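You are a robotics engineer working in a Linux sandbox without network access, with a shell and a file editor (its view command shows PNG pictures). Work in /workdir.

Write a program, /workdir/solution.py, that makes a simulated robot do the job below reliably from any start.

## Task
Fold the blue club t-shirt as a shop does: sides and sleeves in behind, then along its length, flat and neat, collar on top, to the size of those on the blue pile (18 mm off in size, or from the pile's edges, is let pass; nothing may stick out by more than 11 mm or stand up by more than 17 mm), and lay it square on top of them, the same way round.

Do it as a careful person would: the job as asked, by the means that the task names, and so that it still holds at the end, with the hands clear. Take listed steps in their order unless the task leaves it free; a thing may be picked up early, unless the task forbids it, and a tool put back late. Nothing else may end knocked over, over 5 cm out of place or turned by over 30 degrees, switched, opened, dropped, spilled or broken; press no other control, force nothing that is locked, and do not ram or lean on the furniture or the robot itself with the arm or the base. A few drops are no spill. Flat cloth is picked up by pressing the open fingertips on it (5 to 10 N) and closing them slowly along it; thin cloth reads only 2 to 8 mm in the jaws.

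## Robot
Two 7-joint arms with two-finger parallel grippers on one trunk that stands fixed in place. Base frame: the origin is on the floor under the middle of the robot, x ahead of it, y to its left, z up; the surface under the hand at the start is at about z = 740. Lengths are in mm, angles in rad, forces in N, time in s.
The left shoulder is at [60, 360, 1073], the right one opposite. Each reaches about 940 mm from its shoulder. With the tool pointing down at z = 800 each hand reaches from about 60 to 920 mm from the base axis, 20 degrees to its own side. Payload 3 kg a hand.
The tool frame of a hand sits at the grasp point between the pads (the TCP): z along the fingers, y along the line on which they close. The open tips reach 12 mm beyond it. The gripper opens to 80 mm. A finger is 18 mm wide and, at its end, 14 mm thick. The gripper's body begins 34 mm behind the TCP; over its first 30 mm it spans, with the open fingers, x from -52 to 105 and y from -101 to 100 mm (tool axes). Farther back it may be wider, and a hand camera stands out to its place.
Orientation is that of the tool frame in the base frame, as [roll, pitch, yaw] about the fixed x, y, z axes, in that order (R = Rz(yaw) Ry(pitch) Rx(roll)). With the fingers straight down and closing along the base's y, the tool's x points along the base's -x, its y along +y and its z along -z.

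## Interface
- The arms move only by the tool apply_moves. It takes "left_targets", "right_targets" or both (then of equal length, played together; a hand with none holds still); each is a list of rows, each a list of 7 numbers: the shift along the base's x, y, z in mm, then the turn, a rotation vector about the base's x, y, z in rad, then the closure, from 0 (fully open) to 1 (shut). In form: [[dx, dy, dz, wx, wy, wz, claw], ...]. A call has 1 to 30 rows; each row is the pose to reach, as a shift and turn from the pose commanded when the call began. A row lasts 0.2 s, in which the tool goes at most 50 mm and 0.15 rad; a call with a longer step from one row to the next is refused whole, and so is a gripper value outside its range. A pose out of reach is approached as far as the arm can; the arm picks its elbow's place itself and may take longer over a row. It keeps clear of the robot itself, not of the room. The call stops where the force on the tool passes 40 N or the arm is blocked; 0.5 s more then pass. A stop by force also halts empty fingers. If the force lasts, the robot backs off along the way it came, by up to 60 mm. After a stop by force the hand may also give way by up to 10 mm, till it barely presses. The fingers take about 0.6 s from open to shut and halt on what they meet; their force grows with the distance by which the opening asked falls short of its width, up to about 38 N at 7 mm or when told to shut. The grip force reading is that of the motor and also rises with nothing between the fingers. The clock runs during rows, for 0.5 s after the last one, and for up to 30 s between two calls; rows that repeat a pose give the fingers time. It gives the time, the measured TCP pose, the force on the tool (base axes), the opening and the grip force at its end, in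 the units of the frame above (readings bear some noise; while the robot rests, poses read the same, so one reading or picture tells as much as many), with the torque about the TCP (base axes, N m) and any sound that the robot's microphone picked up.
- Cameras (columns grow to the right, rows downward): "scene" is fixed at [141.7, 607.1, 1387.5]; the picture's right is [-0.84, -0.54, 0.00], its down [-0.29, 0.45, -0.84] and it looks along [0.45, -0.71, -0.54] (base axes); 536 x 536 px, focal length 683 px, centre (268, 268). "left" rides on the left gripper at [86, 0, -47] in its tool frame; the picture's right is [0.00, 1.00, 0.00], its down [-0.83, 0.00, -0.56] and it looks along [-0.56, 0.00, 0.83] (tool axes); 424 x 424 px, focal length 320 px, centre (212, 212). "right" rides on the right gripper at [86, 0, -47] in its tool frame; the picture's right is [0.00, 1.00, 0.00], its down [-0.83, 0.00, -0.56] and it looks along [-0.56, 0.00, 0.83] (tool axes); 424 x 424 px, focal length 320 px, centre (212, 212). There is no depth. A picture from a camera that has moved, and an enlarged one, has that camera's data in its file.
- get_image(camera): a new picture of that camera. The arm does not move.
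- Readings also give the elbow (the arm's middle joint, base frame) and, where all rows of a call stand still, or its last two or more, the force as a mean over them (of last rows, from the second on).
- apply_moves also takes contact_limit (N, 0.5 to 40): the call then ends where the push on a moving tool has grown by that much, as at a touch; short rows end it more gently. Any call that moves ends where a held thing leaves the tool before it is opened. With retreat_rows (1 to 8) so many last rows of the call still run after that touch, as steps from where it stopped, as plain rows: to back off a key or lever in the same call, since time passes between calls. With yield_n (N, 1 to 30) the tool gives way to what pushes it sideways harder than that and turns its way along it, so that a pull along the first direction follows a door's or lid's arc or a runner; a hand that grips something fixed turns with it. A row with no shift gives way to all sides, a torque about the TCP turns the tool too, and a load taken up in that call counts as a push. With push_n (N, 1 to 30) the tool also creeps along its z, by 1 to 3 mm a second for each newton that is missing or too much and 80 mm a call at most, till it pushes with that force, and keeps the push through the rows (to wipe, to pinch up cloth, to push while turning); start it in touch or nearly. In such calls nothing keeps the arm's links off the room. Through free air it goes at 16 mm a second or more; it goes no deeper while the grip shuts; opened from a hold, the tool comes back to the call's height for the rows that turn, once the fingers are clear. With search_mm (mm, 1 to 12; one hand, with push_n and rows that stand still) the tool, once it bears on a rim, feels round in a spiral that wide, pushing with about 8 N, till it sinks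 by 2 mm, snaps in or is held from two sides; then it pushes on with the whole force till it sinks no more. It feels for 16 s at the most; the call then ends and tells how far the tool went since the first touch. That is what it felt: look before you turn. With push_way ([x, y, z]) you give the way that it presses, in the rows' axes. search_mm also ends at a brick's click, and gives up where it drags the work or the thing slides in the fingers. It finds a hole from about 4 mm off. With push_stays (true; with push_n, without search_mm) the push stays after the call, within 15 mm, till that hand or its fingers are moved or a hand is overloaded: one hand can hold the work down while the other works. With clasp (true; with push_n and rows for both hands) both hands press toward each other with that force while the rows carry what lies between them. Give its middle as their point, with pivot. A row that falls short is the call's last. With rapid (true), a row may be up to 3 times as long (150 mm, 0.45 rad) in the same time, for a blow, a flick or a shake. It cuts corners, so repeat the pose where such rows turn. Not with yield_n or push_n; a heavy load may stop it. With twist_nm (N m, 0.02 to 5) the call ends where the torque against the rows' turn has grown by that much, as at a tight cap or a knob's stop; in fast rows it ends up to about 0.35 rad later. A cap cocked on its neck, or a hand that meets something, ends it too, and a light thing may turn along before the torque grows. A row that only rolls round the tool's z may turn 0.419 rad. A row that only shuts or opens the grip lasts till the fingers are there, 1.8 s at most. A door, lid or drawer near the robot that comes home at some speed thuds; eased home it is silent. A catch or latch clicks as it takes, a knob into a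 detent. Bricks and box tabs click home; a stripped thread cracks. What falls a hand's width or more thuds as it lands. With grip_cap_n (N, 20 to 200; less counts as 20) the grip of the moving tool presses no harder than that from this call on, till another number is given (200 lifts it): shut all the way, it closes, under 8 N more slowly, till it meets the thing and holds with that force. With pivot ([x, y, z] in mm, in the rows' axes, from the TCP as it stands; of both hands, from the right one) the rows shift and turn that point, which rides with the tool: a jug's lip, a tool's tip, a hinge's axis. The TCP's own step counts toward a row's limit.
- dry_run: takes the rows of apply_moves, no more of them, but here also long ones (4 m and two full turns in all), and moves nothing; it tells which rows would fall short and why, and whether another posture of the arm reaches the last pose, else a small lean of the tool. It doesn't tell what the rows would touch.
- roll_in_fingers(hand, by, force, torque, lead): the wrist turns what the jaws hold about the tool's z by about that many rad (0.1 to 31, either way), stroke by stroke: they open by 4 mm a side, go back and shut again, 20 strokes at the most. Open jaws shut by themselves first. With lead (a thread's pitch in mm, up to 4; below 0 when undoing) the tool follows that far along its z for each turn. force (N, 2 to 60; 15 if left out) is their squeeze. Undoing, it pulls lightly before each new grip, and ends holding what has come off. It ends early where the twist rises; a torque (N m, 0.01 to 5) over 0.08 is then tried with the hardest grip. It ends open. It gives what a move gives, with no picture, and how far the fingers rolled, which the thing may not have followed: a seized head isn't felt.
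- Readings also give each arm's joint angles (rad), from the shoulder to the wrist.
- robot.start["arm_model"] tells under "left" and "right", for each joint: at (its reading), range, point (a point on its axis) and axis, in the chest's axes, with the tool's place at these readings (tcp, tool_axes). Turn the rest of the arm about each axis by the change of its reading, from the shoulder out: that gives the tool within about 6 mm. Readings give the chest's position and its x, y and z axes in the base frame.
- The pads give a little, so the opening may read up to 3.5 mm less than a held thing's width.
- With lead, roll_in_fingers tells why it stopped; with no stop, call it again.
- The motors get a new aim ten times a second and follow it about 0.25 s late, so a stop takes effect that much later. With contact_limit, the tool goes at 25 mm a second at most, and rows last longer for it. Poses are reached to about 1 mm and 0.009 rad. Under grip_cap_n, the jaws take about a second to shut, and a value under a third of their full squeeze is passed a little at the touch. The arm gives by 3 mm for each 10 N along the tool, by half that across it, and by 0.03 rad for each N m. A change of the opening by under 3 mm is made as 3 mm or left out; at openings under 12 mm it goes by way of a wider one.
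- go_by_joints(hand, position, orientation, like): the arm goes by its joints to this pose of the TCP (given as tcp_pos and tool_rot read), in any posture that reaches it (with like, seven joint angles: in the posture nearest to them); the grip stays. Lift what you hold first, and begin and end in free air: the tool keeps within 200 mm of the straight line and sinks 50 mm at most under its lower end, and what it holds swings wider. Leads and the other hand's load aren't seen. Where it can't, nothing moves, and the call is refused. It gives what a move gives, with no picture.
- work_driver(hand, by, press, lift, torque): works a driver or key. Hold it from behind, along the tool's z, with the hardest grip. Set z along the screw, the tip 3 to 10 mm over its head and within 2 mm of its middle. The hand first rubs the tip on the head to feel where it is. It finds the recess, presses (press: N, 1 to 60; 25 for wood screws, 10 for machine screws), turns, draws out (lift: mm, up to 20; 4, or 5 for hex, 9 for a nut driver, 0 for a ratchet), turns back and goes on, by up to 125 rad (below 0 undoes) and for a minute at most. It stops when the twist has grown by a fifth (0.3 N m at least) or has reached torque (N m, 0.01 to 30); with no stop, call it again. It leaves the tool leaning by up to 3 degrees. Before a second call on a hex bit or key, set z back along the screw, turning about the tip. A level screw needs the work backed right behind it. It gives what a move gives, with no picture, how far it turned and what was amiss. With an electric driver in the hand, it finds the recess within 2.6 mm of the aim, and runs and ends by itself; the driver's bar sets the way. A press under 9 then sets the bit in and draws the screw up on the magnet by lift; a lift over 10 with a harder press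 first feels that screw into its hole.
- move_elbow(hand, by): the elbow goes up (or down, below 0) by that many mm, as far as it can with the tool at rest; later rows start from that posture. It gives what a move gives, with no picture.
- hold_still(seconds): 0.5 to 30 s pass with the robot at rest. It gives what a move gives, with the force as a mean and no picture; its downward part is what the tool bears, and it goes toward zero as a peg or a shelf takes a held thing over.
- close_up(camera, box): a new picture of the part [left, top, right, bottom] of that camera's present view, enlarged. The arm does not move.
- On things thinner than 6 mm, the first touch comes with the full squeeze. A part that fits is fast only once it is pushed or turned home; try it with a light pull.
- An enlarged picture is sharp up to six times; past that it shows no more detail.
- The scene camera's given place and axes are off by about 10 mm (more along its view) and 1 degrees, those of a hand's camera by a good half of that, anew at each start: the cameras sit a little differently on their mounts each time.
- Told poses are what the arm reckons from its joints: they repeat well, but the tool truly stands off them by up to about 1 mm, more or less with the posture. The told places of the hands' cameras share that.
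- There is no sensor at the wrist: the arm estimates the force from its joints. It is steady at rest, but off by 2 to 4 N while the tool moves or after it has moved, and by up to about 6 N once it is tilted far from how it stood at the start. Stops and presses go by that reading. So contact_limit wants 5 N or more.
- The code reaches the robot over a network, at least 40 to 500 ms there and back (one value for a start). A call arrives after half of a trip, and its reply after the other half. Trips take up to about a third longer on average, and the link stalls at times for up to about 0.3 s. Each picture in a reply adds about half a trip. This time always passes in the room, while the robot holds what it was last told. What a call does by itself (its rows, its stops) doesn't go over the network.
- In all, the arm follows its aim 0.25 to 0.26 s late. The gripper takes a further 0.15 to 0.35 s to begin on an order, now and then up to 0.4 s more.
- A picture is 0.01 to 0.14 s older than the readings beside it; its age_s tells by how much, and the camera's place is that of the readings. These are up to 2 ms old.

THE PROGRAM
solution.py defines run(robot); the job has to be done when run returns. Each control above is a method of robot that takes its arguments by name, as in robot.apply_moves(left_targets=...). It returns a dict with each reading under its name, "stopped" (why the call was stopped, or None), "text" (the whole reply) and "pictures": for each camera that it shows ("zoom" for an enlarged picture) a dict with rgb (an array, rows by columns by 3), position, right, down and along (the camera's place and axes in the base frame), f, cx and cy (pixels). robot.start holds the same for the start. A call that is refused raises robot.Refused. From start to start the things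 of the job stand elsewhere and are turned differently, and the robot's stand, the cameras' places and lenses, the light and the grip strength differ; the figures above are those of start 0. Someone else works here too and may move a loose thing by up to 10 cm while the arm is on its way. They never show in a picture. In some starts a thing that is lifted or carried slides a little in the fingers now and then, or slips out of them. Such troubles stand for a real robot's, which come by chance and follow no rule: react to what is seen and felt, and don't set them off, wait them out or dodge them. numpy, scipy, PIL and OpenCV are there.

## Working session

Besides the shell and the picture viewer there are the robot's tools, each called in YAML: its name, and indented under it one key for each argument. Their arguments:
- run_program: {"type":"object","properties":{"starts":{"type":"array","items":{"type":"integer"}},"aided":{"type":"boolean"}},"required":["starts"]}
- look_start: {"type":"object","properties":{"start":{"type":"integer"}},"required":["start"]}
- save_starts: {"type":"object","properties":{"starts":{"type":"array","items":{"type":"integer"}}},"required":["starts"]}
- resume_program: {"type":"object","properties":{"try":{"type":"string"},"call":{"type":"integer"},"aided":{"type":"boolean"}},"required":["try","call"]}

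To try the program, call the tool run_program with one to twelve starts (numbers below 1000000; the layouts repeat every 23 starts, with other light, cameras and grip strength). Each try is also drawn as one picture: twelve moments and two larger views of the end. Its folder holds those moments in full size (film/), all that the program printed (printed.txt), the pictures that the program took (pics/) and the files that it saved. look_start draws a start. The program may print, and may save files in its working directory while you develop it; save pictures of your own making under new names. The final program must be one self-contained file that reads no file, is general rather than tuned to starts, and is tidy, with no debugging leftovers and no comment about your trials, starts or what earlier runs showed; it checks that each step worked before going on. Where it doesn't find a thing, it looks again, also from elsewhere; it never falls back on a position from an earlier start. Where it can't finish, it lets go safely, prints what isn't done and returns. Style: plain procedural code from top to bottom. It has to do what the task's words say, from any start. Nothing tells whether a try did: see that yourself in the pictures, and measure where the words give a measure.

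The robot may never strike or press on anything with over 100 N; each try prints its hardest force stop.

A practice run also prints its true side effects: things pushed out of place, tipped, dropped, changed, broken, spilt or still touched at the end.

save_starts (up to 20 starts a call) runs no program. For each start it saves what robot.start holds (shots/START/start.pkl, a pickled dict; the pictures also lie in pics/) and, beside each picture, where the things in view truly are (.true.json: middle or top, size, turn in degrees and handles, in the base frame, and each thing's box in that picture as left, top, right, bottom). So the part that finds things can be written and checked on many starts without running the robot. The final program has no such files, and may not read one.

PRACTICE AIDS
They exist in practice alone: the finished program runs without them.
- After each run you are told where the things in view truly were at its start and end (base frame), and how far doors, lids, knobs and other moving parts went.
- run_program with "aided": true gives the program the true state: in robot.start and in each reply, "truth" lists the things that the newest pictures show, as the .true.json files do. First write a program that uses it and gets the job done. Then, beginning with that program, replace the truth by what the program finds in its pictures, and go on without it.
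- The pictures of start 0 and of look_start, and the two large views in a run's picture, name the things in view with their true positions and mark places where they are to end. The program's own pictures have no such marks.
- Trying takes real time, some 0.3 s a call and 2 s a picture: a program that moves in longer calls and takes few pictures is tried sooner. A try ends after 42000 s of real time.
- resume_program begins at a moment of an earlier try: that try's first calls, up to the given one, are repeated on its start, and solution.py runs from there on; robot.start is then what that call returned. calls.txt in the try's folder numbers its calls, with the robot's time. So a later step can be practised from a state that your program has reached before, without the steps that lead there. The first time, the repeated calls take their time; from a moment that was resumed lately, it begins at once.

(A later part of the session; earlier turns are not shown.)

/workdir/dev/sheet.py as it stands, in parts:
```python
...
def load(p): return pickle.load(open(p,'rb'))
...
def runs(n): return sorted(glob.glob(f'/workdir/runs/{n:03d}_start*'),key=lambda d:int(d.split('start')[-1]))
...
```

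View /tmp/a.png

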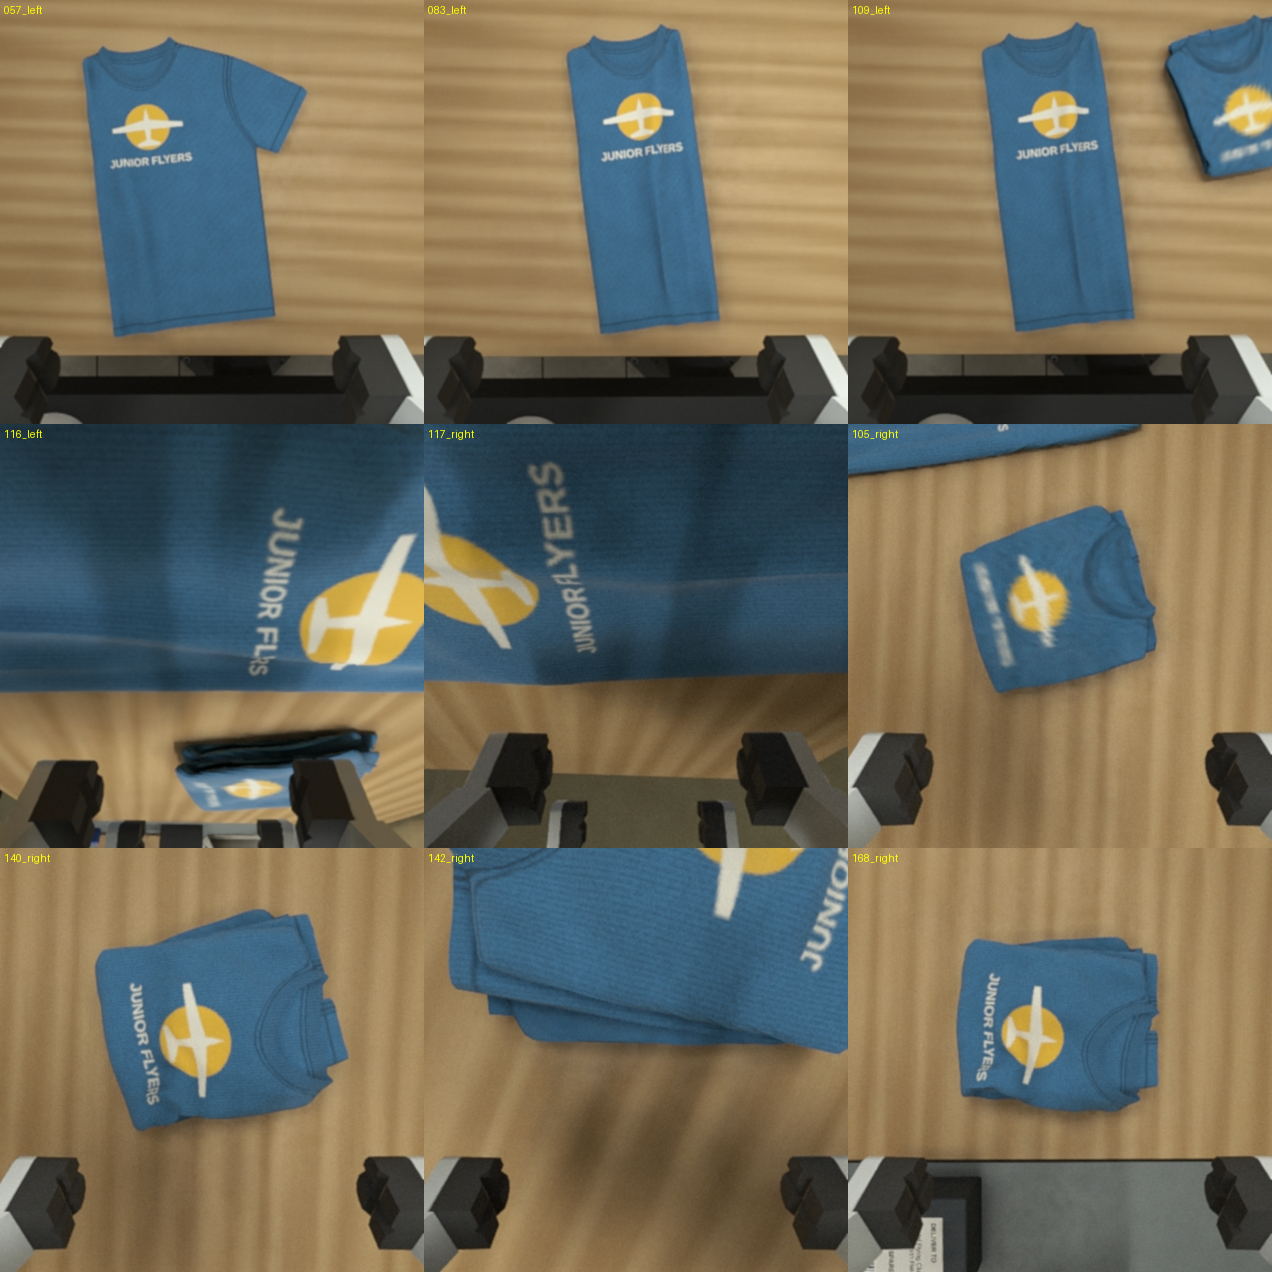

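```bash
cd /workdir; cat runs/024_start412/log.txt | cut -c1-330; cat dev/sm.py; cat dev/bal.py; cat dev/c8.py; grep -n '#DEV' dev/main.py
```

```text
{'LEFT30': False}
[start] t=0.0 real=0 L[579, 156, 998, 0] w80.0/0.1 Fz0.0 top 748.0 c [572, -89, 742] neck [796, -89, 742] [[313, 94, 742], [312, -271, 743], [699, -363, 743], [699, 185, 743]]
calibrate right [ 0.5 -0.4  0.   0.1  0.2 -0.5]
[pile] t=33.6 real=76  top 748.0 c [572, -89, 742] neck [796, -89, 742] [[313, 94, 742], [312, -271, 743], [699, -363, 743], [699, 185, 743]]
pile [ 703.2 -526. ] 4.5 202.5 232.7 [([703, -525, 771], 5.0), ([715, -517, 750], 2.0)]
calibrate left [-0.2 -0.  -0.  -0.3 -0.   0.8]
spread [313.  -88.7] 0.2 496.8
   near left 343 [0.  1.  1.  1.4]
   near right 329 [1. 1. 2. 3.]
[pinched] t=72.7 real=398 L[763, 6, 755, -180] w3.2/34.3 Fz7.4 R[326, 8, 755, 0] w3.2/33.7 Fz6.5 top 762.0 c [572, -82, 743] neck [795, -75, 742] [[313, 77, 742], [311, -253, 742], [697, -349, 742], [705, 169, 743]]
[top] t=76.1 real=587 L[765, -13, 945, -180] w3.2/34.0 Fz-1.7 R[325, -13, 945, 0] w3.2/34.2 Fz-1.7 top 944.0 c [572, -54, 828] neck [795, -34, 842] [[312, -9, 868], [310, -143, 743], [693, -246, 742], [700, 5, 772]]
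[laid] t=80.4 real=784 L[747, 288, 761, -173] w3.2/33.7 Fz0.6 R[310, 238, 761, 7] w3.2/34.5 Fz1.8 top 763.0 c [569, 150, 745] neck [788, 204, 742] [[304, 194, 751], [326, -22, 750], [720, -75, 743], [695, 134, 741]]
[released] t=88.0 real=1003 L[747, 288, 874, -173] w22.2/0.1 Fz1.6 R[309, 238, 874, 7] w22.2/0.0 Fz-1.1 top 761.0 c [568, 150, 744] neck [787, 204, 742] [[308, 190, 752], [326, -22, 750], [719, -75, 743], [695, 134, 741]]
half [308.7 152.7] 7.1 176.4 -84.2 [95. 96. 96. 97. 97. 97. 97. 96. 95. 96. 97. 95.]
   near left 326 [1.8 2.1 3.  4. ]
   near right 351 [2.1 2.1 2.5 3. ]
[pinched] t=121.9 real=1290 L[767, 114, 755, -173] w5.0/4.4 Fz6.4 R[335, 62, 755, 7] w3.5/13.3 Fz6.9 top 762.0 c [570, 146, 744] neck [789, 188, 742] [[310, 181, 742], [323, -2, 750], [724, -62, 743], [696, 129, 741]]
[top] t=126.2 real=1458 L[747, 288, 945, -173] w3.2/33.8 Fz1.6 R[312, 234, 946, 7] w3.5/12.6 Fz0.9 top 942.0 c [555, 254, 829] neck [775, 286, 858] [[308, 181, 742], [297, 218, 868], [681, 258, 764], [695, 129, 743]]
[laid] t=129.2 real=1547 L[769, 112, 762, -173] w3.2/33.5 Fz0.8 R[332, 58, 762, 7] w3.5/12.6 Fz0.6 top 763.0 c [565, 171, 747] neck [787, 183, 742] [[308, 179, 741], [311, 103, 742], [679, 245, 745], [696, 129, 741]]
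[released] t=132.6 real=1635 L[769, 112, 874, -173] w22.2/0.1 Fz1.1 R[332, 57, 874, 7] w22.5/0.0 Fz-1.2 top 763.0 c [566, 171, 747] neck [786, 182, 742] [[309, 179, 742], [315, 106, 742], [679, 245, 745], [696, 129, 741]]
[strip] t=143.6 real=1660  top 763.0 c [566, 171, 747] neck [786, 182, 742] [[309, 179, 742], [315, 106, 742], [679, 245, 745], [696, 129, 741]]
   strip [552.7 171.5] 6.4 195.5 489.1 L [ 98.  97.  98.  99. 100.  98.  96.  96.  97.] R [103. 102.  99.  98.  98.  98.  97.  95.  96.]
[pile] t=150.1 real=1675  top 763.0 c [566, 171, 747] neck [786, 182, 742] [[309, 179, 742], [315, 106, 742], [679, 245, 745], [696, 129, 741]]
pile [ 703.  -526.4] 4.5 202.6 232.6 [([703, -525, 771], 5.0), ([715, -517, 750], 2.0)]
   near right 239 [3.  4.  4.1 5. ]
[down] t=158.9 real=1693 R[716, -653, 766, -90] w80.0/0.0 Fz-0.1 top 763.0 c [566, 171, 747] neck [786, 182, 742] [[309, 179, 742], [315, 106, 742], [679, 245, 745], [696, 129, 741]]
[shoved] t=182.3 real=1816 R[642, -242, 757, -84] w80.0/0.1 Fz-0.6 top 763.0 c [566, 171, 747] neck [786, 182, 742] [[309, 179, 742], [315, 106, 742], [679, 245, 745], [696, 129, 741]]
   wanted [ 618.4 -130. ] 10.5
[pile] t=187.3 real=1829  top 763.0 c [566, 171, 747] neck [786, 182, 742] [[309, 179, 742], [315, 106, 742], [679, 245, 745], [696, 129, 741]]
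pile [ 632.5 -128.3] 9.5 201.9 231.9 [([633, -126, 771], 9.0), ([715, -517, 750], 2.0)]
[strip] t=192.5 real=1841  top 763.0 c [566, 171, 747] neck [786, 182, 742] [[309, 179, 742], [315, 106, 742], [679, 245, 745], [696, 129, 741]]
   strip [552.3 171.5] 6.5 195.6 488.8 L [ 97.  97.  98. 100. 100.  98.  96.  95.  97.] R [102. 100.  99.  99.  98.  98.  97.  96.  96.]
   near left 375 [ 8.   9.   9.1 12. ]
   near right 380 [ 2.1  9.  12.  13.3]
[pinched] t=218.2 real=2248 L[552, 213, 758, -84] w7.8/8.0 Fz8.7 R[562, 131, 759, 96] w7.0/25.4 Fz9.4 top 769.0 c [562, 170, 747] neck [762, 174, 742] [[330, 186, 742], [334, 104, 742], [658, 243, 746], [673, 128, 741]]
[hang] t=227.8 real=2614  top 1064.0 c [801, -101, 947] neck [818, -130, 841] [[786, -52, 810], [807, -147, 804], [808, -49, 916], [779, -86, 895]]
[laid] t=232.8 real=2845 L[535, -101, 813, -81] w7.2/6.6 Fz2.1 R[549, -186, 813, 100] w6.5/23.5 Fz1.8 top 821.0 c [629, -132, 794] neck [746, -145, 790] [[744, -46, 800], [773, -162, 788], [658, -78, 798], [670, -99, 786]]
[released] t=236.1 real=2980 L[535, -100, 925, -81] w30.2/0.0 Fz-1.5 R[548, -187, 925, 100] w30.5/0.0 Fz-0.1 top 819.0 c [628, -132, 794] neck [746, -145, 790] [[744, -46, 800], [773, -162, 788], [658, -78, 798], [670, -99, 786]]
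[pressed] t=246.2 real=3161 L[599, -52, 919, -80] w20.2/0.1 Fz-0.4 R[626, -211, 920, 99] w20.5/0.0 Fz-0.6 top 812.0 c [628, -132, 793] neck [744, -145, 790] [[743, -46, 800], [773, -162, 788], [657, -78, 798], [670, -98, 786]]
[placed] t=257.4 real=3187  top 812.0 c [628, -132, 793] neck [744, -145, 790] [[743, -46, 800], [773, -162, 788], [657, -78, 798], [670, -98, 786]]
   placed [ 639.9 -133.8] 6.5 214.8 253.2 L [104. 102. 102. 104. 106. 108. 112. 113. 115.] R [ 92.  99. 102. 104. 108. 110. 111. 113. 112.]
   edges -2.9 14.7 11.1 16.9 [([633, -126, 771], 9.0), ([644, -123, 750], 10.0)]
   near right 443 [2.5 3.5 4.5 6.7]
[down] t=277.1 real=3231 R[612, 9, 756, 104] w79.5/0.0 Fz1.3 top 812.0 c [628, -132, 793] neck [744, -145, 790] [[743, -46, 800], [773, -162, 788], [657, -78, 798], [670, -98, 786]]
[shoved] t=299.8 real=3828 R[697, -418, 756, 99] w79.5/0.1 Fz-0.5 top 812.0 c [701, -536, 793] neck [817, -557, 790] [[823, -459, 800], [844, -577, 787], [735, -484, 798], [746, -505, 786]]
   wanted [ 703.  -526.4] 4.5
[pile] t=307.6 real=3847  top 812.0 c [701, -536, 793] neck [817, -557, 790] [[823, -459, 800], [844, -577, 787], [735, -484, 798], [746, -505, 786]]
pile [ 713.  -537.9] 2.0 215.2 253.3 [([706, -528, 771], 5.0), ([718, -528, 750], 4.0)]
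   near right 216 [4.5 5.5 5.5 6.5]
[down] t=316.7 real=3900 R[717, -664, 766, -93] w79.5/0.0 Fz-0.5 top 812.0 c [701, -536, 793] neck [817, -557, 791] [[823, -459, 800], [844, -577, 787], [735, -484, 798], [746, -505, 786]]
[shoved] t=320.3 real=3987 R[716, -641, 757, -92] w79.5/0.1 Fz2.6 top 812.0 c [701, -527, 792] neck [817, -551, 789] [[824, -453, 800], [843, -571, 787], [735, -478, 799], [746, -498, 786]]
   wanted [ 711.5 -525.4] 2.0
[pile] t=325.8 real=4108  top 812.0 c [701, -528, 792] neck [817, -551, 790] [[824, -453, 800], [843, -571, 787], [736, -477, 798], [746, -498, 786]]
pile [ 713.5 -528.2] 1.7 210.4 254.0 [([706, -521, 771], 4.0), ([718, -523, 750], 4.0)]
import re,glob,sys
for n in sys.argv[1:]:
  for d in sorted(glob.glob(f'/workdir/runs/{n}_start*')):
    L=open(d+'/log.txt').read().split('\n')
    t=lambda l:[round(float(a)+0.04*float(b),1) for a,b in re.findall(r'w([\d.]+)/([\d.]+)',l)]
    st=[l.split() for l in L if l.startswith('   strip')][0]; st=re.findall(r'-?[\d.]+',' '.join(st))
    e=[l for l in L if l.startswith('   edges')]
    print(d[-3:],L[0],*[t(l) for l in L if l.startswith('[pinched]')],'cz',[re.search(r' c \[-?\d+, -?\d+, (\d+)',l).group(1) for l in L if l.startswith('[top]') and ' c [' in l],'strip',st[3],'edges',e and e[0].split()[1:5],'top',[re.search(r'top ([\d.]+)',l).group(1) for l in L if l.startswith('[placed]') and 'top' in l],[l[:40] for l in L if ('!!' in l and 'asked' not in l) or 'thin' in l])
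import sys,re,ast,numpy as np
sys.path.insert(0,'/workdir/dev')
from sheet import runs
for n in map(int,sys.argv[1:]):
  for d in runs(n):
    try: L=open(d+'/log.txt').read().split('\n')
    except: continue
    V=ast.literal_eval(L[0])
    for tag in ('bundle','placed'):
        i=[k for k,l in enumerate(L) if l.startswith('['+tag)]
        if not i: continue
        l=L[i[0]]; r=[float(x) for x in re.findall(r'-?\d+\.?\d*',L[i[0]+1])]
        yaw=np.radians(r[2]); u=np.array([np.cos(yaw),np.sin(yaw)]); v=np.array([-u[1],u[0]])
        neck=np.array(ast.literal_eval(re.search(r'neck (\[.*?\])',l)[1])[:2]); C=np.array(ast.literal_eval(re.search(r'(\[\[.*\]\])',l)[1]))[:,:2]
        c=np.array(r[:2]); sp=c-r[4]/2*u
        pin=[x for x in L[:i[0]] if x.startswith('[laid')][-1]
        print(d[-11:],{k:V.get(k) for k in('W','s','lam','lopen','cr','drape','slide','tilt','wait')}.values().__repr__()[12:-1],'len',r[4],'wid',r[3],'max',max(a+b for a,b in zip(r[5:14],r[14:23])),'tip',round((neck-sp)@u+13),'hem',((C[:2]-sp)@u).round(),'b',round(((C[:2]-neck)@u).mean()-13),'v neck/hem',round((neck-c)@v),((C[:2]-c)@v).round(),re.findall(r' w([\d.]+)/',pin))
        break
VARIANTS = [dict()]
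134:            import sys; log('   !! REFUSED', sys.exc_info()[1])  #DEV
137:        if READING['stopped'] or 'out of reach' in READING['text']: log('   !!', READING['stopped'], [l for l in READING['text'].split('\n') if 'reach' in l], np.round(before[:, :6]).tolist())  #DEV
165:            if READING['stopped']: log('   !! joints', hand, READING['stopped'])  #DEV
167:            log('   !! joints refused', hand, goal[:6].round())  #DEV
277:        keep(pic, what)  #DEV
299:    keep(pic, 'near'); log('   near', hand, len(expected), seen is not None and np.percentile(cKDTree(seen).query(expected)[0], [50, 75, 90, 100]))  #DEV
328:        log('calibrate', hand, np.round(fit, 2))  #DEV
391:    show('released')  #DEV
403:        log('!! moved?')  #DEV
409:    show('pinched')  #DEV
413:        show('thin')  #DEV
451:    show('top')  #DEV
453:    show('laid')  #DEV
462:        log('spread', hem, yaw, length)  #DEV
482:        log('half', hem, yaw, *edge(points, hem, yaw - 90, 20, 240), profile(points, hem, yaw + 90, -np.arange(10, 460, 40)).round())  #DEV
495:    report('strip', points, *strip)  #DEV
534:        log('!! moved?')  #DEV
540:    show('down')  #DEV
549:        show('shoved'); log('   wanted', goal, goal_yaw)  #DEV
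564:        show('pile'); log('pile', *pile, piles())  #DEV
608:    show('hang'); side_view(robot, 'hang')  #DEV
616:    show('laid')  #DEV
643:    show('pressed')  #DEV
650:    report('placed', points, *box_pose(points, yaw))  #DEV
652:    log('   edges', along.min() + long / 2, along.max() - long / 2, (across - np.tan(np.radians(TAPER)) * along).max() - wide / 2, (-across - np.tan(np.radians(TAPER)) * along).max() - wide / 2, piles())  #DEV
653:    stereo(robot, 'right', middle, yaw, 41, 'splaced')  #DEV
690:    dev_start(robot)  #DEV
```

```bash
cd /workdir; ls dev; ls runs | sed 's/_start.*//' | uniq -c | tr '\n' ' '; python - <<'E'
import json,glob
f=glob.glob('/workdir/shots/3/**/*scene*.true.json',recursive=True)
d=json.load(open(f[0]))
for t in (d if isinstance(d,list) else d.get('things',d)):
    if 'shirt' in str(t): print(t)
E
cat dev/sheet.py; cat dev/hmap.py
```

```text
an6.py
bal.py
c1.py
c2.py
c3.py
c4.py
c5.py
c6.py
c8.py
c9.py
calt.py
e1.py
e2.py
e3.py
e4.py
e5.py
e6.py
fake.py
hmap.py
hooks.py
judge.py
lib.py
main.py
main_c3.py
main_c4.py
main_c5.py
main_c6.py
main_c7.py
main_c8.py
main_c9.py
main_final.py
mk.py
mk.sh
nt.py
ortho.py
p1.py
p2.py
p3.py
p4.py
pin.py
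pin2.py
sheet.py
sm.py
tv.py
vis.py
      1 002       1 004       4 005      12 007       1 008       1 009      10 010      12 011       1 012      12 013      12 014       8 015       6 016       6 017      12 018      12 019      12 020      12 021      12 022      12 023      12 024      12 025 {'name': 'blue club t-shirt', 'centre': [531.0, -52.0, 742.0], 'corners': [[247.0, 91.0, 742.0], [301.0, -270.0, 743.0], [697.0, -305.0, 743.0], [616.0, 238.0, 743.0]], 'top_z': 748.0, 'own_corners': [[247.0, 91.0, 742.0], [301.0, -270.0, 743.0], [697.0, -305.0, 743.0], [616.0, 238.0, 743.0]], 'lies_open': 1.0, 'neck': [753.0, -19.0, 742.0], 'box': [53, 294, 536, 536]}
{'name': 'folded blue t-shirt', 'centre': [555.0, -565.0, 771.0], 'size': [215.0, 244.0, 21.0], 'yaw': -75.0, 'tilt': 0, 'foot_top_z': [761.0, 781.0], 'box': [0, 307, 28, 376]}
{'name': 'folded blue t-shirt', 'centre': [565.0, -552.0, 750.0], 'size': [215.0, 244.0, 21.0], 'yaw': -78.0, 'tilt': 0, 'foot_top_z': [738.0, 762.0], 'box': [0, 323, 37, 410]}
import sys, glob, pickle, numpy as np, cv2
from PIL import Image
from scipy.spatial.transform import Rotation as Rot
def load(p): return pickle.load(open(p,'rb'))
def topview(pic,c,yaw,z,half=(170,150),res=1.0):
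    e=pic.get('err',np.zeros(6)); told=np.column_stack([pic['right'],pic['down'],pic['along']])
    place,frame=pic['position']+told@e[3:],told@Rot.from_rotvec(e[:3]).as_matrix()
    a=np.radians(yaw); u=np.array([np.cos(a),np.sin(a)]); v=np.array([-u[1],u[0]])
    U,W=np.meshgrid(np.arange(half[0],-half[0],-res),np.arange(half[1],-half[1],-res),indexing='ij')
    xy=np.array(c)+U[...,None]*u+W[...,None]*v
    p=(np.dstack([xy,np.full(U.shape,z)])-place)@frame
    px=(p[...,:2]/np.maximum(p[...,2:],1)*pic['f']+[pic['cx']-.5,pic['cy']-.5]).astype('f4')
    return cv2.remap(pic['rgb'],px[...,0],px[...,1],cv2.INTER_CUBIC)
def tile(ims,cols,out='/tmp/m.png'):
    o=[]
    h=max(i.shape[0] for i,_ in ims); w=max(i.shape[1] for i,_ in ims)
    for im,t in ims:
        b=np.zeros((h,w,3),'u1'); b[:im.shape[0],:im.shape[1]]=np.clip(255*(im/255.)**0.75,0,255)
        cv2.putText(b,t,(4,14),0,0.5,(255,255,255),1); o.append(b)
    while len(o)%cols: o.append(np.zeros_like(o[0]))
    Image.fromarray(np.vstack([np.hstack(o[i:i+cols]) for i in range(0,len(o),cols)])).save(out)
def name(p): return '/'.join(p.split('/')[-2:])[:-4].replace('start','')
def raw(paths,cols=4,px=400,crop=None):
    ims=[]
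    for p in paths:
        im=load(p)['rgb'] if p.endswith('pkl') else np.array(Image.open(p).convert('RGB'))
        if crop: im=im[crop[1]:crop[3],crop[0]:crop[2]]
        ims.append((cv2.resize(im,(px,int(px*im.shape[0]/im.shape[1])),interpolation=cv2.INTER_AREA if px<im.shape[1] else cv2.INTER_CUBIC),name(p)))
    tile(ims,cols)
def runs(n): return sorted(glob.glob(f'/workdir/runs/{n:03d}_start*'),key=lambda d:int(d.split('start')[-1]))
def files(d,pat): return sorted(glob.glob(f'{d}/*_{pat}.pkl'))
def before(d,pat,k=1):
    al=files(d,'*'); f=files(d,pat)
    return al[al.index(f[0])-k] if f else None
import sys; sys.path.insert(0,'/workdir/dev')
from sheet import *
def hmap(paths,c,yaw,floor,half=(150,135),res=1.0):
    pics=[load(p) for p in paths]
    for p in pics:
        g=np.log(p['rgb'].astype('f4').mean(2)+5); b=cv2.GaussianBlur(g,(0,0),0.7)-cv2.GaussianBlur(g,(0,0),4)
        p['raw']=p['rgb']; p['rgb']=b
    zs=np.arange(-2,62,1.0); cost=[]
    for z in zs:
        vs=[topview(p,c,yaw,floor+z,half,res) for p in pics]
        vs=[v/np.sqrt(cv2.GaussianBlur(v*v,(0,0),3)+2e-5) for v in vs]
        cost.append(cv2.GaussianBlur(np.var(vs,axis=0).astype('f4'),(0,0),3.5))
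    H=cv2.medianBlur(zs[np.argmin(cost,0)].astype('f4'),5)
    p=dict(pics[0],rgb=pics[0]['raw']); im=topview(p,c,yaw,floor+15,half,res)
    m=cv2.morphologyEx((im[...,2].astype(int)>im[...,0]).astype('u1'),cv2.MORPH_CLOSE,np.ones((3,3)))
    cs=cv2.findContours(m,0,1)[0]; m[:]=0; cv2.drawContours(m,[max(cs,key=cv2.contourArea)],-1,1,-1)
    m=cv2.erode(m,np.ones((7,7)))>0
    col=cv2.applyColorMap(np.uint8(np.clip(H/45*255,0,255)),cv2.COLORMAP_TURBO)[...,::-1].copy(); col[~m]=0
    return im,col,np.percentile(H[m],[10,50,75,90,97,99.5])
def grab(d,tag):
    import re
    l=[x for x in open(d+'/log.txt') if x.startswith('   '+tag)][-1]
    n=[float(x) for x in re.findall(r'-?\d+\.?\d*',l)]
    return n[:2],n[2]
if __name__=='__main__':
    A=[];B=[]
    for d in runs(int(sys.argv[1])):
        f=files(d,sys.argv[2])[-5:]
        if not f: continue
        c,yaw=grab(d,sys.argv[3])
        im,col,q=hmap(f,c,yaw,float(sys.argv[4]))
        print(d[-8:],q); A.append((im,d.split('start')[-1])); B.append((col,''))
    n=min(6,len(A)); o=[]
    for i in range(0,len(A),n):
        pad=[(A[0][0]*0,'')]*(n-len(A[i:i+n])); o+=A[i:i+n]+pad+B[i:i+n]+pad
    tile(o,n)
```

```bash
cd /workdir/dev; cat > skew.py <<'E'
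import sys,re,ast,numpy as np
from sheet import runs
def ax(y):
    a=np.radians(y); return np.array([np.cos(a),np.sin(a)]),np.array([-np.sin(a),np.cos(a)])
def st(l):
    return (np.array(ast.literal_eval(re.search(r' c (\[.*?\])',l)[1])),np.array(ast.literal_eval(re.search(r'neck (\[.*?\])',l)[1])),np.array(ast.literal_eval(re.search(r'(\[\[.*\]\])',l)[1])))
def hands(l): return [np.array(ast.literal_eval(x)) for x in re.findall(r'[LR](\[.*?\]) w',l)]
R=[]
for n in map(int,sys.argv[1:]):
  for d in runs(n):
    try:
        L=open(d+'/log.txt').read().split('\n')
        ih=[k for k,l in enumerate(L) if l.startswith('[hang]')][0]
        pin=[l for l in L[:ih] if l.startswith('[pinched]')][-1]
        strip=[l for l in L[:ih] if l.startswith('[strip]')][-1]
        sp=[float(x) for x in re.findall(r'-?\d+\.?\d*',[l for l in L[:ih] if l.startswith('   strip')][-1])]
        pl=[l for l in L[:ih] if l.startswith('pile ')][-1]
        P=ast.literal_eval(pl[pl.index('[(['):])[0]; pc=np.array(P[0][:2]); py=P[1]
        u,v=ax(py); su,sv=ax(sp[2])
        c0,n0,C0=st(strip); c1,n1,C1=st(pin); ch,nh,Ch=st(L[ih]); 
        pr=[l for l in L[ih:] if l.startswith('[placed]')][0]; c,nk,C=st(pr)
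        H=hands(pin); hm=(H[0][:2]+H[1][:2])/2
        w=[round(float(a)+0.04*float(b),1) for a,b in re.findall(r'w([\d.]+)/([\d.]+)',pin)]
        f=[float(b) for a,b in re.findall(r'w([\d.]+)/([\d.]+)',pin)]
        dn=(n1-n0)[:2]; dh=(C1[:2]-C0[:2])[:,:2]
        hemv=((C[:2,:2]-pc)@v); hemu=((C[:2,:2]-pc)@u); hem0=(C0[:2,:2]-hm)@sv
        row=[(nk[:2]-pc)@v-(n0[:2]-hm)@sv,(hemv-hem0).mean(),(c[:2]-pc)@v-(c0[:2]-hm)@sv]
        R.append(row)
        print(d[-12:].replace('start',''),f'pile {pc[0]} {py:3.0f} w {w} n0v {(n0[:2]-hm)@sv:+.0f} pinch dneck u{dn@su:+.0f} v{dn@sv:+.0f} dhem u{(dh@su).mean():+.0f} v{(dh@sv).mean():+.0f} | hang neck v {(nh[:2]-pc)@v:+.0f} hem {((Ch[:2,:2]-pc)@v-hem0).mean():+.0f} | end neck u{(nk[:2]-pc)@u:.0f} v{(nk[:2]-pc)@v:+.0f} hem u{hemu.round().astype(int)} dv{row[1]:+.0f} c v{(c[:2]-pc)@v:+.0f} skew {row[0]-row[1]:+.0f}')
    except Exception as e: pass
R=np.array(R); print(R.mean(0).round(1),R.std(0).round(1),(R[:,0]-R[:,1]).std())
E
python skew.py 22 23 24
```

```text
022_400 pile 525  16 w [7.9, 5.8] n0v -2 pinch dneck u-19 v-4 dhem u+19 v-1 | hang neck v +8 hem +10 | end neck u104 v+12 hem u[112  96] dv+19 c v+12 skew -5
022_401 pile 587 -10 w [7.6, 8.9] n0v -1 pinch dneck u-19 v-8 dhem u+21 v-4 | hang neck v -10 hem -0 | end neck u116 v-10 hem u[128 114] dv+5 c v-3 skew -14
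022_402 pile 551  -2 w [7.7, 7.9] n0v -0 pinch dneck u-21 v-2 dhem u+25 v-3 | hang neck v -3 hem -7 | end neck u114 v-6 hem u[ 99 128] dv-12 c v-1 skew +6
022_403 pile 535  23 w [8.8, 6.9] n0v -3 pinch dneck u-22 v+4 dhem u+22 v+7 | hang neck v -10 hem +9 | end neck u110 v-11 hem u[118 121] dv+5 c v-3 skew -13
022_404 pile 572   7 w [7.5, 7.4] n0v -3 pinch dneck u-20 v-6 dhem u+24 v-4 | hang neck v -5 hem -5 | end neck u113 v-6 hem u[120 124] dv-7 c v-1 skew +4
022_405 pile 651  14 w [8.1, 8.4] n0v -13 pinch dneck u-20 v+7 dhem u+22 v+6 | hang neck v -19 hem +7 | end neck u110 v-16 hem u[117 132] dv+11 c v+0 skew -14
022_406 pile 637  12 w [7.6, 8.2] n0v -7 pinch dneck u-17 v+3 dhem u+22 v+2 | hang neck v -6 hem -5 | end neck u112 v-5 hem u[123 136] dv-6 c v+0 skew +7
022_407 pile 644  12 w [7.8, 7.6] n0v -1 pinch dneck u-19 v+1 dhem u+20 v-1 | hang neck v -7 hem +4 | end neck u115 v-10 hem u[127 125] dv+1 c v-3 skew -10
022_408 pile 647  11 w [8.2, 7.4] n0v +0 pinch dneck u-23 v-4 dhem u+26 v-1 | hang neck v -9 hem +22 | end neck u107 v-9 hem u[112 118] dv+21 c v+1 skew -29
022_409 pile 605  -6 w [8.3, 7.8] n0v -2 pinch dneck u-17 v-3 dhem u+20 v-0 | hang neck v -13 hem +2 | end neck u114 v-14 hem u[134 128] dv+5 c v-4 skew -17
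022_410 pile 565   3 w [8.3, 8.3] n0v -3 pinch dneck u-24 v+4 dhem u+23 v+0 | hang neck v -5 hem -1 | end neck u106 v-7 hem u[114 110] dv-4 c v-3 skew +0
022_411 pile 584   9 w [9.1, 6.2] n0v -0 pinch dneck u-19 v-7 dhem u+15 v+5 | hang neck v +1 hem +24 | end neck u106 v-2 hem u[99 67] dv+34 c v+16 skew -36
024_412 pile 633   9 w [8.1, 8.0] n0v -16 pinch dneck u-25 v-5 dhem u+20 v+0 | hang neck v -33 hem +2 | end neck u107 v-36 hem u[121 133] dv+4 c v-5 skew -24
024_413 pile 546   6 w [7.3, 6.8] n0v -14 pinch dneck u-21 v+2 dhem u+25 v-1 | hang neck v -10 hem +8 | end neck u113 v-7 hem u[108 124] dv+12 c v+4 skew -5
024_414 pile 543   4 w [7.4, 7.4] n0v +4 pinch dneck u-24 v+4 dhem u+25 v+5 | hang neck v -4 hem -7 | end neck u109 v-9 hem u[119  98] dv-10 c v-4 skew -3
024_415 pile 581  23 w [7.6, 9.0] n0v +9 pinch dneck u-21 v-6 dhem u+22 v-5 | hang neck v +8 hem +6 | end neck u108 v+2 hem u[111 100] dv+2 c v+2 skew -9
024_416 pile 654  16 w [7.8, 8.3] n0v +1 pinch dneck u-21 v-1 dhem u+26 v+5 | hang neck v -9 hem +0 | end neck u112 v-10 hem u[103  95] dv-6 c v-2 skew -6
024_417 pile 418  14 w [7.4, 8.1] n0v -2 pinch dneck u-19 v-1 dhem u+24 v-3 | hang neck v -6 hem +1 | end neck u111 v-9 hem u[113 109] dv-1 c v-3 skew -7
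024_418 pile 492   4 w [8.3, 7.0] n0v -4 pinch dneck u-23 v-6 dhem u+26 v-3 | hang neck v -6 hem -5 | end neck u109 v-5 hem u[108 123] dv-2 c v+1 skew +2
024_419 pile 634   8 w [7.4, 7.5] n0v +3 pinch dneck u-20 v-9 dhem u+22 v-5 | hang neck v -4 hem +11 | end neck u110 v-4 hem u[133 125] dv+11 c v-1 skew -19
024_420 pile 467   8 w [7.3, 7.3] n0v +1 pinch dneck u-21 v+7 dhem u+22 v+5 | hang neck v -7 hem +2 | end neck u109 v-3 hem u[120 121] dv+6 c v+2 skew -10
024_421 pile 613  -1 w [7.5, 7.4] n0v +4 pinch dneck u-21 v-11 dhem u+20 v-3 | hang neck v -11 hem +6 | end neck u107 v-15 hem u[133 122] dv+2 c v-4 skew -21
024_422 pile 532   8 w [7.7, 7.2] n0v -3 pinch dneck u-21 v-1 dhem u+22 v-5 | hang neck v -11 hem -7 | end neck u111 v-13 hem u[118 112] dv-10 c v-5 skew +0
024_423 pile 534  15 w [8.8, 7.3] n0v -7 pinch dneck u-20 v+2 dhem u+25 v+0 | hang neck v -9 hem -4 | end neck u112 v-6 hem u[105 124] dv-4 c v+1 skew +6
[-5.9  3.1 -0.5] [ 7.2 10.7  2.5] 11.098267660501424
```

```bash
cd /workdir/dev; for f in c1 c2 c3 c4 c5 c6 c9; do echo "== $f"; grep -n -A8 'VARIANTS *=' $f.py | cut -c1-260 | head -12; done; for n in 010 011 013 014 015 016 017 018 019 020 021; do echo $n; head -qn1 ../runs/${n}_start*/log.txt 2>/dev/null | cut -c1-200 | sort | uniq -c | head -6; done
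```

```text
== c1
4:VARIANTS = {
5-    0: dict(),
6-    1: dict(a=140, fix=1, **T2),
7-    3: dict(a=125, h=120, fix=2, **T3),
8-    4: dict(h=50, cap=30, lift=110),
9-    5: dict(a=108, h=120, fix=1, lift=110, **T2),
10-    7: dict(a=140, h=50, ropen=55, cap=30, lift=110, **T3),
11-    9: dict(a=160, ropen=55, fix=2, gopen=70, inset=38),
12-    12: dict(a=125, ropen=55, cap=30, inset=4, gopen=60),
== c2
2:VARIANTS = {}
3-#CODE
4-def run(robot):
5-    take_readings(robot.start)
6-    for c, z in [((540, 130), 850), ((660, 150), 1020), ((380, 110), 850)]:
7-        for lam in (0, 10, 18):
8-            v = axes(7)[1]
9-            def at(s): return {h: [pose(h, np.array(c) + side * s / 2 * v, z, 7 - 90 * side, -side * lam * v, 40)] for h, side in SIDE.items()}
10-            move(robot, at(190))
== c3
2:VARIANTS = {
3-    0: dict(),
4-    1: dict(s=120, lam=0, d=85, press=1),
5-    3: dict(s=140, lam=0, d=45, gopen=60),
6-    4: dict(W=190, s=84, lam=17, d=65, gopen=78, press=1),
7-    5: dict(W=190, s=100, lam=10, d=35, jaw=180, gopen=78),
8-    7: dict(W=204, s=108, lam=8, d=110, gopen=66, lopen=55, press=1),
9-    9: dict(W=190, s=120, lam=0, d=85, gopen=78, bow=0.8),
10-    12: dict(W=198, s=120, lam=0, roll=12, d=75, jaw=180, gopen=66, press=1),
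== c4
2:VARIANTS = {
3-    0: dict(again=1),
4-    1: dict(d=15, gopen=44, slide=25, rel=1, press=1),
5-    3: dict(d=20, gopen=44, pitch=30, press=1, again=1),
6-    4: dict(d=5, slide=30, rel=2),
7-    5: dict(pitch=35, slide=30, glean=6, press=1),
8-    7: dict(gopen=70, rel=1, patz=8, press=1),
9-    9: dict(d=0, gopen=60, pitch=35, glean=5, rel=1, again=1),
10-    12: dict(d=15, gopen=44, pitch=35, slide=50, patz=8),
== c5
4:VARIANTS = {
5-    0: dict(),
6-    3: dict(drape=30, slide=5),
7-    14: dict(wait=1.5),
8-    19: dict(drape=30, slide=10, wait=1.5),
9-    1: dict(again=15),
10-    2: dict(drape=20, slide=20, tilt=25),
11-}
== c6
4:VARIANTS = {
5-    1: dict(), 2: dict(), 3: dict(), 4: dict(), 5: dict(), 6: dict(),
6-    7: dict(lopen=54, firm=5), 8: dict(lopen=54, firm=5), 9: dict(lopen=54, firm=5),
7-    10: dict(lforce=13, firm=5), 11: dict(lforce=13, firm=5), 12: dict(lforce=13, firm=5),
8-}
== c9
1:VARIANTS = [dict(LEFT30=False), dict(LEFT30=True)]
010
      1 l0 [ 0.  0. -0.] 0.002 4.7 None []
      1 l0 [ 0. -0. -0.] 0.006 4.2 None []
      1 l0 [ 0. -1.  0.] 0.006 3.7 None []
      1 l0 [ 1.  0. -0.] 0.008 4.2 None []
      1 l0 [ 1.  1. -0.] 0.007 4.0 None []
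      1 l0 [-0.  0. -0.] 0.006 3.0 None []
011
      1 {'a': 108, 'h': 120, 'topen': 40, 'ropen': 44, 'pu': 20, 'inset': 12, 'jaw': 180, 'gopen': 60, 'gforce': 9, 'lift': 110, 'cap': 0, 'fix': 1}
      1 {'a': 108, 'h': 150, 'topen': 48, 'ropen': 44, 'pu': 70, 'inset': 24, 'jaw': 220, 'gopen': 60, 'gforce': 9, 'lift': 70, 'cap': 0, 'fix': 1}
      1 {'a': 108, 'h': 50, 'topen': 40, 'ropen': 44, 'pu': 20, 'inset': 32, 'jaw': 180, 'gopen': 55, 'gforce': 9, 'lift': 110, 'cap': 30, 'fix': 0}
      1 {'a': 108, 'h': 80, 'topen': 40, 'ropen': 44, 'pu': 20, 'inset': 32, 'jaw': 180, 'gopen': 55, 'gforce': 9, 'lift': 70, 'cap': 0, 'fix': 0}
      1 {'a': 125, 'h': 120, 'topen': 40, 'ropen': 44, 'pu': 20, 'inset': 22, 'jaw': 90, 'gopen': 60, 'gforce': 9, 'lift': 70, 'cap': 0, 'fix': 2}
      1 {'a': 125, 'h': 50, 'topen': 40, 'ropen': 44, 'pu': 20, 'inset': 22, 'jaw': 90, 'gopen': 75, 'gforce': 9, 'lift': 70, 'cap': 0, 'fix': 1}
013
      1 {'W': 182, 's': 120, 'lam': 0, 'lopen': 44, 'stretch': 2, 'roll': 0, 'bow': 0.8, 'cr': -3, 'press': 0, 'd': 65, 'jaw': 90, 'gopen': 56, 'gforce': 14}
      1 {'W': 182, 's': 84, 'lam': 17, 'lopen': 44, 'stretch': 2, 'roll': 0, 'bow': 0.95, 'cr': -3, 'press': 1, 'd': 30, 'jaw': 90, 'gopen': 50, 'gforce': 10}
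      1 {'W': 190, 's': 100, 'lam': 10, 'lopen': 44, 'stretch': 2, 'roll': 0, 'bow': 0.95, 'cr': -3, 'press': 0, 'd': 35, 'jaw': 180, 'gopen': 78, 'gforce': 10}
      1 {'W': 190, 's': 120, 'lam': 0, 'lopen': 44, 'stretch': 2, 'roll': 0, 'bow': 0.8, 'cr': -3, 'press': 0, 'd': 85, 'jaw': 90, 'gopen': 78, 'gforce': 10}
      1 {'W': 190, 's': 84, 'lam': 17, 'lopen': 44, 'stretch': 2, 'roll': 0, 'bow': 0.95, 'cr': -3, 'press': 1, 'd': 65, 'jaw': 90, 'gopen': 78, 'gforce': 10}
      1 {'W': 198, 's': 100, 'lam': 10, 'lopen': 44, 'stretch': 2, 'roll': 0, 'bow': 0.95, 'cr': -3, 'press': 0, 'd': 65, 'jaw': 90, 'gopen': 66, 'gforce': 10}
014
      1 {'W': 182, 's': 0, 'lam': 17, 'lopen': 44, 'stretch': 2, 'bow': 0.95, 'cr': 6, 'press': 0, 'd': 10, 'gopen': 50, 'gforce': 9, 'glean': 0, 'pitch': 0, 'slide': 25, 'rel': 1, 'patz': 12, 'again': 0}
      1 {'W': 188, 's': 84, 'lam': 17, 'lopen': 44, 'stretch': 2, 'bow': 0.95, 'cr': 6, 'press': 0, 'd': 0, 'gopen': 60, 'gforce': 9, 'glean': 5, 'pitch': 35, 'slide': 10, 'rel': 1, 'patz': 12, 'again': 1}
      1 {'W': 188, 's': 84, 'lam': 17, 'lopen': 44, 'stretch': 2, 'bow': 0.95, 'cr': 6, 'press': 0, 'd': 10, 'gopen': 40, 'gforce': 9, 'glean': 8, 'pitch': 20, 'slide': 20, 'rel': 1, 'patz': 8, 'again': 0}
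      1 {'W': 188, 's': 84, 'lam': 17, 'lopen': 44, 'stretch': 2, 'bow': 0.95, 'cr': 6, 'press': 0, 'd': 10, 'gopen': 50, 'gforce': 9, 'glean': 0, 'pitch': 0, 'slide': 10, 'rel': 0, 'patz': 12, 'again': 1}
      1 {'W': 188, 's': 84, 'lam': 17, 'lopen': 44, 'stretch': 2, 'bow': 0.95, 'cr': 6, 'press': 0, 'd': 15, 'gopen': 44, 'gforce': 9, 'glean': 0, 'pitch': 35, 'slide': 50, 'rel': 0, 'patz': 8, 'again': 0}
      1 {'W': 188, 's': 84, 'lam': 17, 'lopen': 44, 'stretch': 2, 'bow': 0.95, 'cr': 6, 'press': 0, 'd': 5, 'gopen': 50, 'gforce': 9, 'glean': 0, 'pitch': 0, 'slide': 30, 'rel': 2, 'patz': 12, 'again': 0}
015
      8 {'s': 84, 'stretch': 2, 'lam': 17}
016
      1 {'W': 188, 's': 84, 'lam': 17, 'lopen': 44, 'lforce': 9, 'stretch': 2, 'bow': 0.95, 'cr': 4, 'slide': 10, 'speed': 30, 'wait': 1.5, 'short': 18, 'sp': 103, 'again': 0, 'pv': 78, 'popen': 20, 'pst': (-
      2 {'W': 188, 's': 84, 'lam': 17, 'lopen': 44, 'lforce': 9, 'stretch': 2, 'bow': 0.95, 'cr': 4, 'slide': 20, 'speed': 30, 'wait': 0, 'short': 18, 'sp': 103, 'again': 0, 'pv': 78, 'popen': 20, 'pst': (-10
      1 {'W': 188, 's': 84, 'lam': 17, 'lopen': 44, 'lforce': 9, 'stretch': 2, 'bow': 0.95, 'cr': 4, 'slide': 20, 'speed': 30, 'wait': 0, 'short': 18, 'sp': 103, 'again': 15, 'pv': 78, 'popen': 20, 'pst': (-1
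      1 {'W': 188, 's': 84, 'lam': 17, 'lopen': 44, 'lforce': 9, 'stretch': 2, 'bow': 0.95, 'cr': 4, 'slide': 20, 'speed': 30, 'wait': 1.5, 'short': 18, 'sp': 103, 'again': 0, 'pv': 78, 'popen': 20, 'pst': (-
      1 {'W': 188, 's': 84, 'lam': 17, 'lopen': 44, 'lforce': 9, 'stretch': 2, 'bow': 0.95, 'cr': 4, 'slide': 5, 'speed': 30, 'wait': 0, 'short': 18, 'sp': 103, 'again': 0, 'pv': 78, 'popen': 20, 'pst': (-100
017
      6 {'W': 188, 's': 84, 'lam': 17, 'lopen': 44, 'lforce': 9, 'stretch': 2, 'bow': 0.95, 'cr': 4, 'slide': 20, 'speed': 48, 'wait': 0, 'short': 18, 'sp': 103, 'again': 0, 'pv': 78, 'popen': 20, 'plean': 8,
018
      3 {'W': 193, 's': 84, 'lam': 17, 'lopen': 44, 'lforce': 13, 'stretch': 2, 'bow': 0.95, 'cr': 4, 'slide': 20, 'speed': 30, 'wait': 1.0, 'short': 18, 'sp': 102, 'firm': 5, 'pv': 80, 'popen': 20, 'plean': 
      5 {'W': 193, 's': 84, 'lam': 17, 'lopen': 44, 'lforce': 9, 'stretch': 2, 'bow': 0.95, 'cr': 4, 'slide': 20, 'speed': 30, 'wait': 1.0, 'short': 18, 'sp': 102, 'firm': 18, 'pv': 80, 'popen': 20, 'plean': 
      4 {'W': 193, 's': 84, 'lam': 17, 'lopen': 54, 'lforce': 9, 'stretch': 2, 'bow': 0.95, 'cr': 4, 'slide': 20, 'speed': 30, 'wait': 1.0, 'short': 18, 'sp': 102, 'firm': 5, 'pv': 80, 'popen': 20, 'plean': 8
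019
     12 {'W': 193, 's': 84, 'lam': 17, 'firm': 5, 'far': 825, 'rlean': 28, 'rtips': 9, 'rz': 17, 'olean': 7, 'otips': 13, 'oz': 24, 'offc': 12000, 'taper': 4.5, 'drift': 0.045, 'pace': 19, 'climit': 0, 'jaw':
020
     12 {'W': 193, 's': 84, 'lam': 17, 'firm': 5, 'far': 825, 'rlean': 28, 'rtips': 9, 'rz': 16, 'olean': 7, 'otips': 13, 'oz': 17, 'ohigh': 26, 'offc': 12000, 'taper': 4.5, 'opath': 4.5, 'rpath': 4.5, 'bias'
021
     12 {}
```

```bash
cd /workdir/dev; python skew.py 18 19 20 21 | cut -c1-200 | awk '{print $1,$5,$6,$7,$9,$12,$13,$15,$16,"|",$NF}' | column -t | head -60; grep -n "apart" main_c*.py | grep -v "apart =\|apart \*=\|\* apart" | cut -c1-190 | head -20
```

```text
main_c7.py:413:    """Poses of both hands on a line across the shirt, leaning apart so that the grippers clear each other."""
main_c8.py:573:def back_to_back(xy, z, yaw, tilt=0.0, opening=0, apart=86):
main_c8.py:574:    """Poses of both hands on a line across the shirt, leaning apart so that the grippers clear each other."""
main_c8.py:613:        grips = back_to_back(crease, TOUCH, yaw, opening=CREASE_OPENING + 3 * attempt, apart=84)
main_c9.py:586:def back_to_back(xy, z, yaw, tilt=0.0, opening=0, apart=86):
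main_c9.py:587:    """Poses of both hands on a line across the shirt, leaning apart so that the grippers clear each other."""
main_c9.py:626:        grips = back_to_back(crease, TOUCH, yaw, opening=CREASE_OPENING + 3 * attempt, apart=84)bash: column: command not found
```

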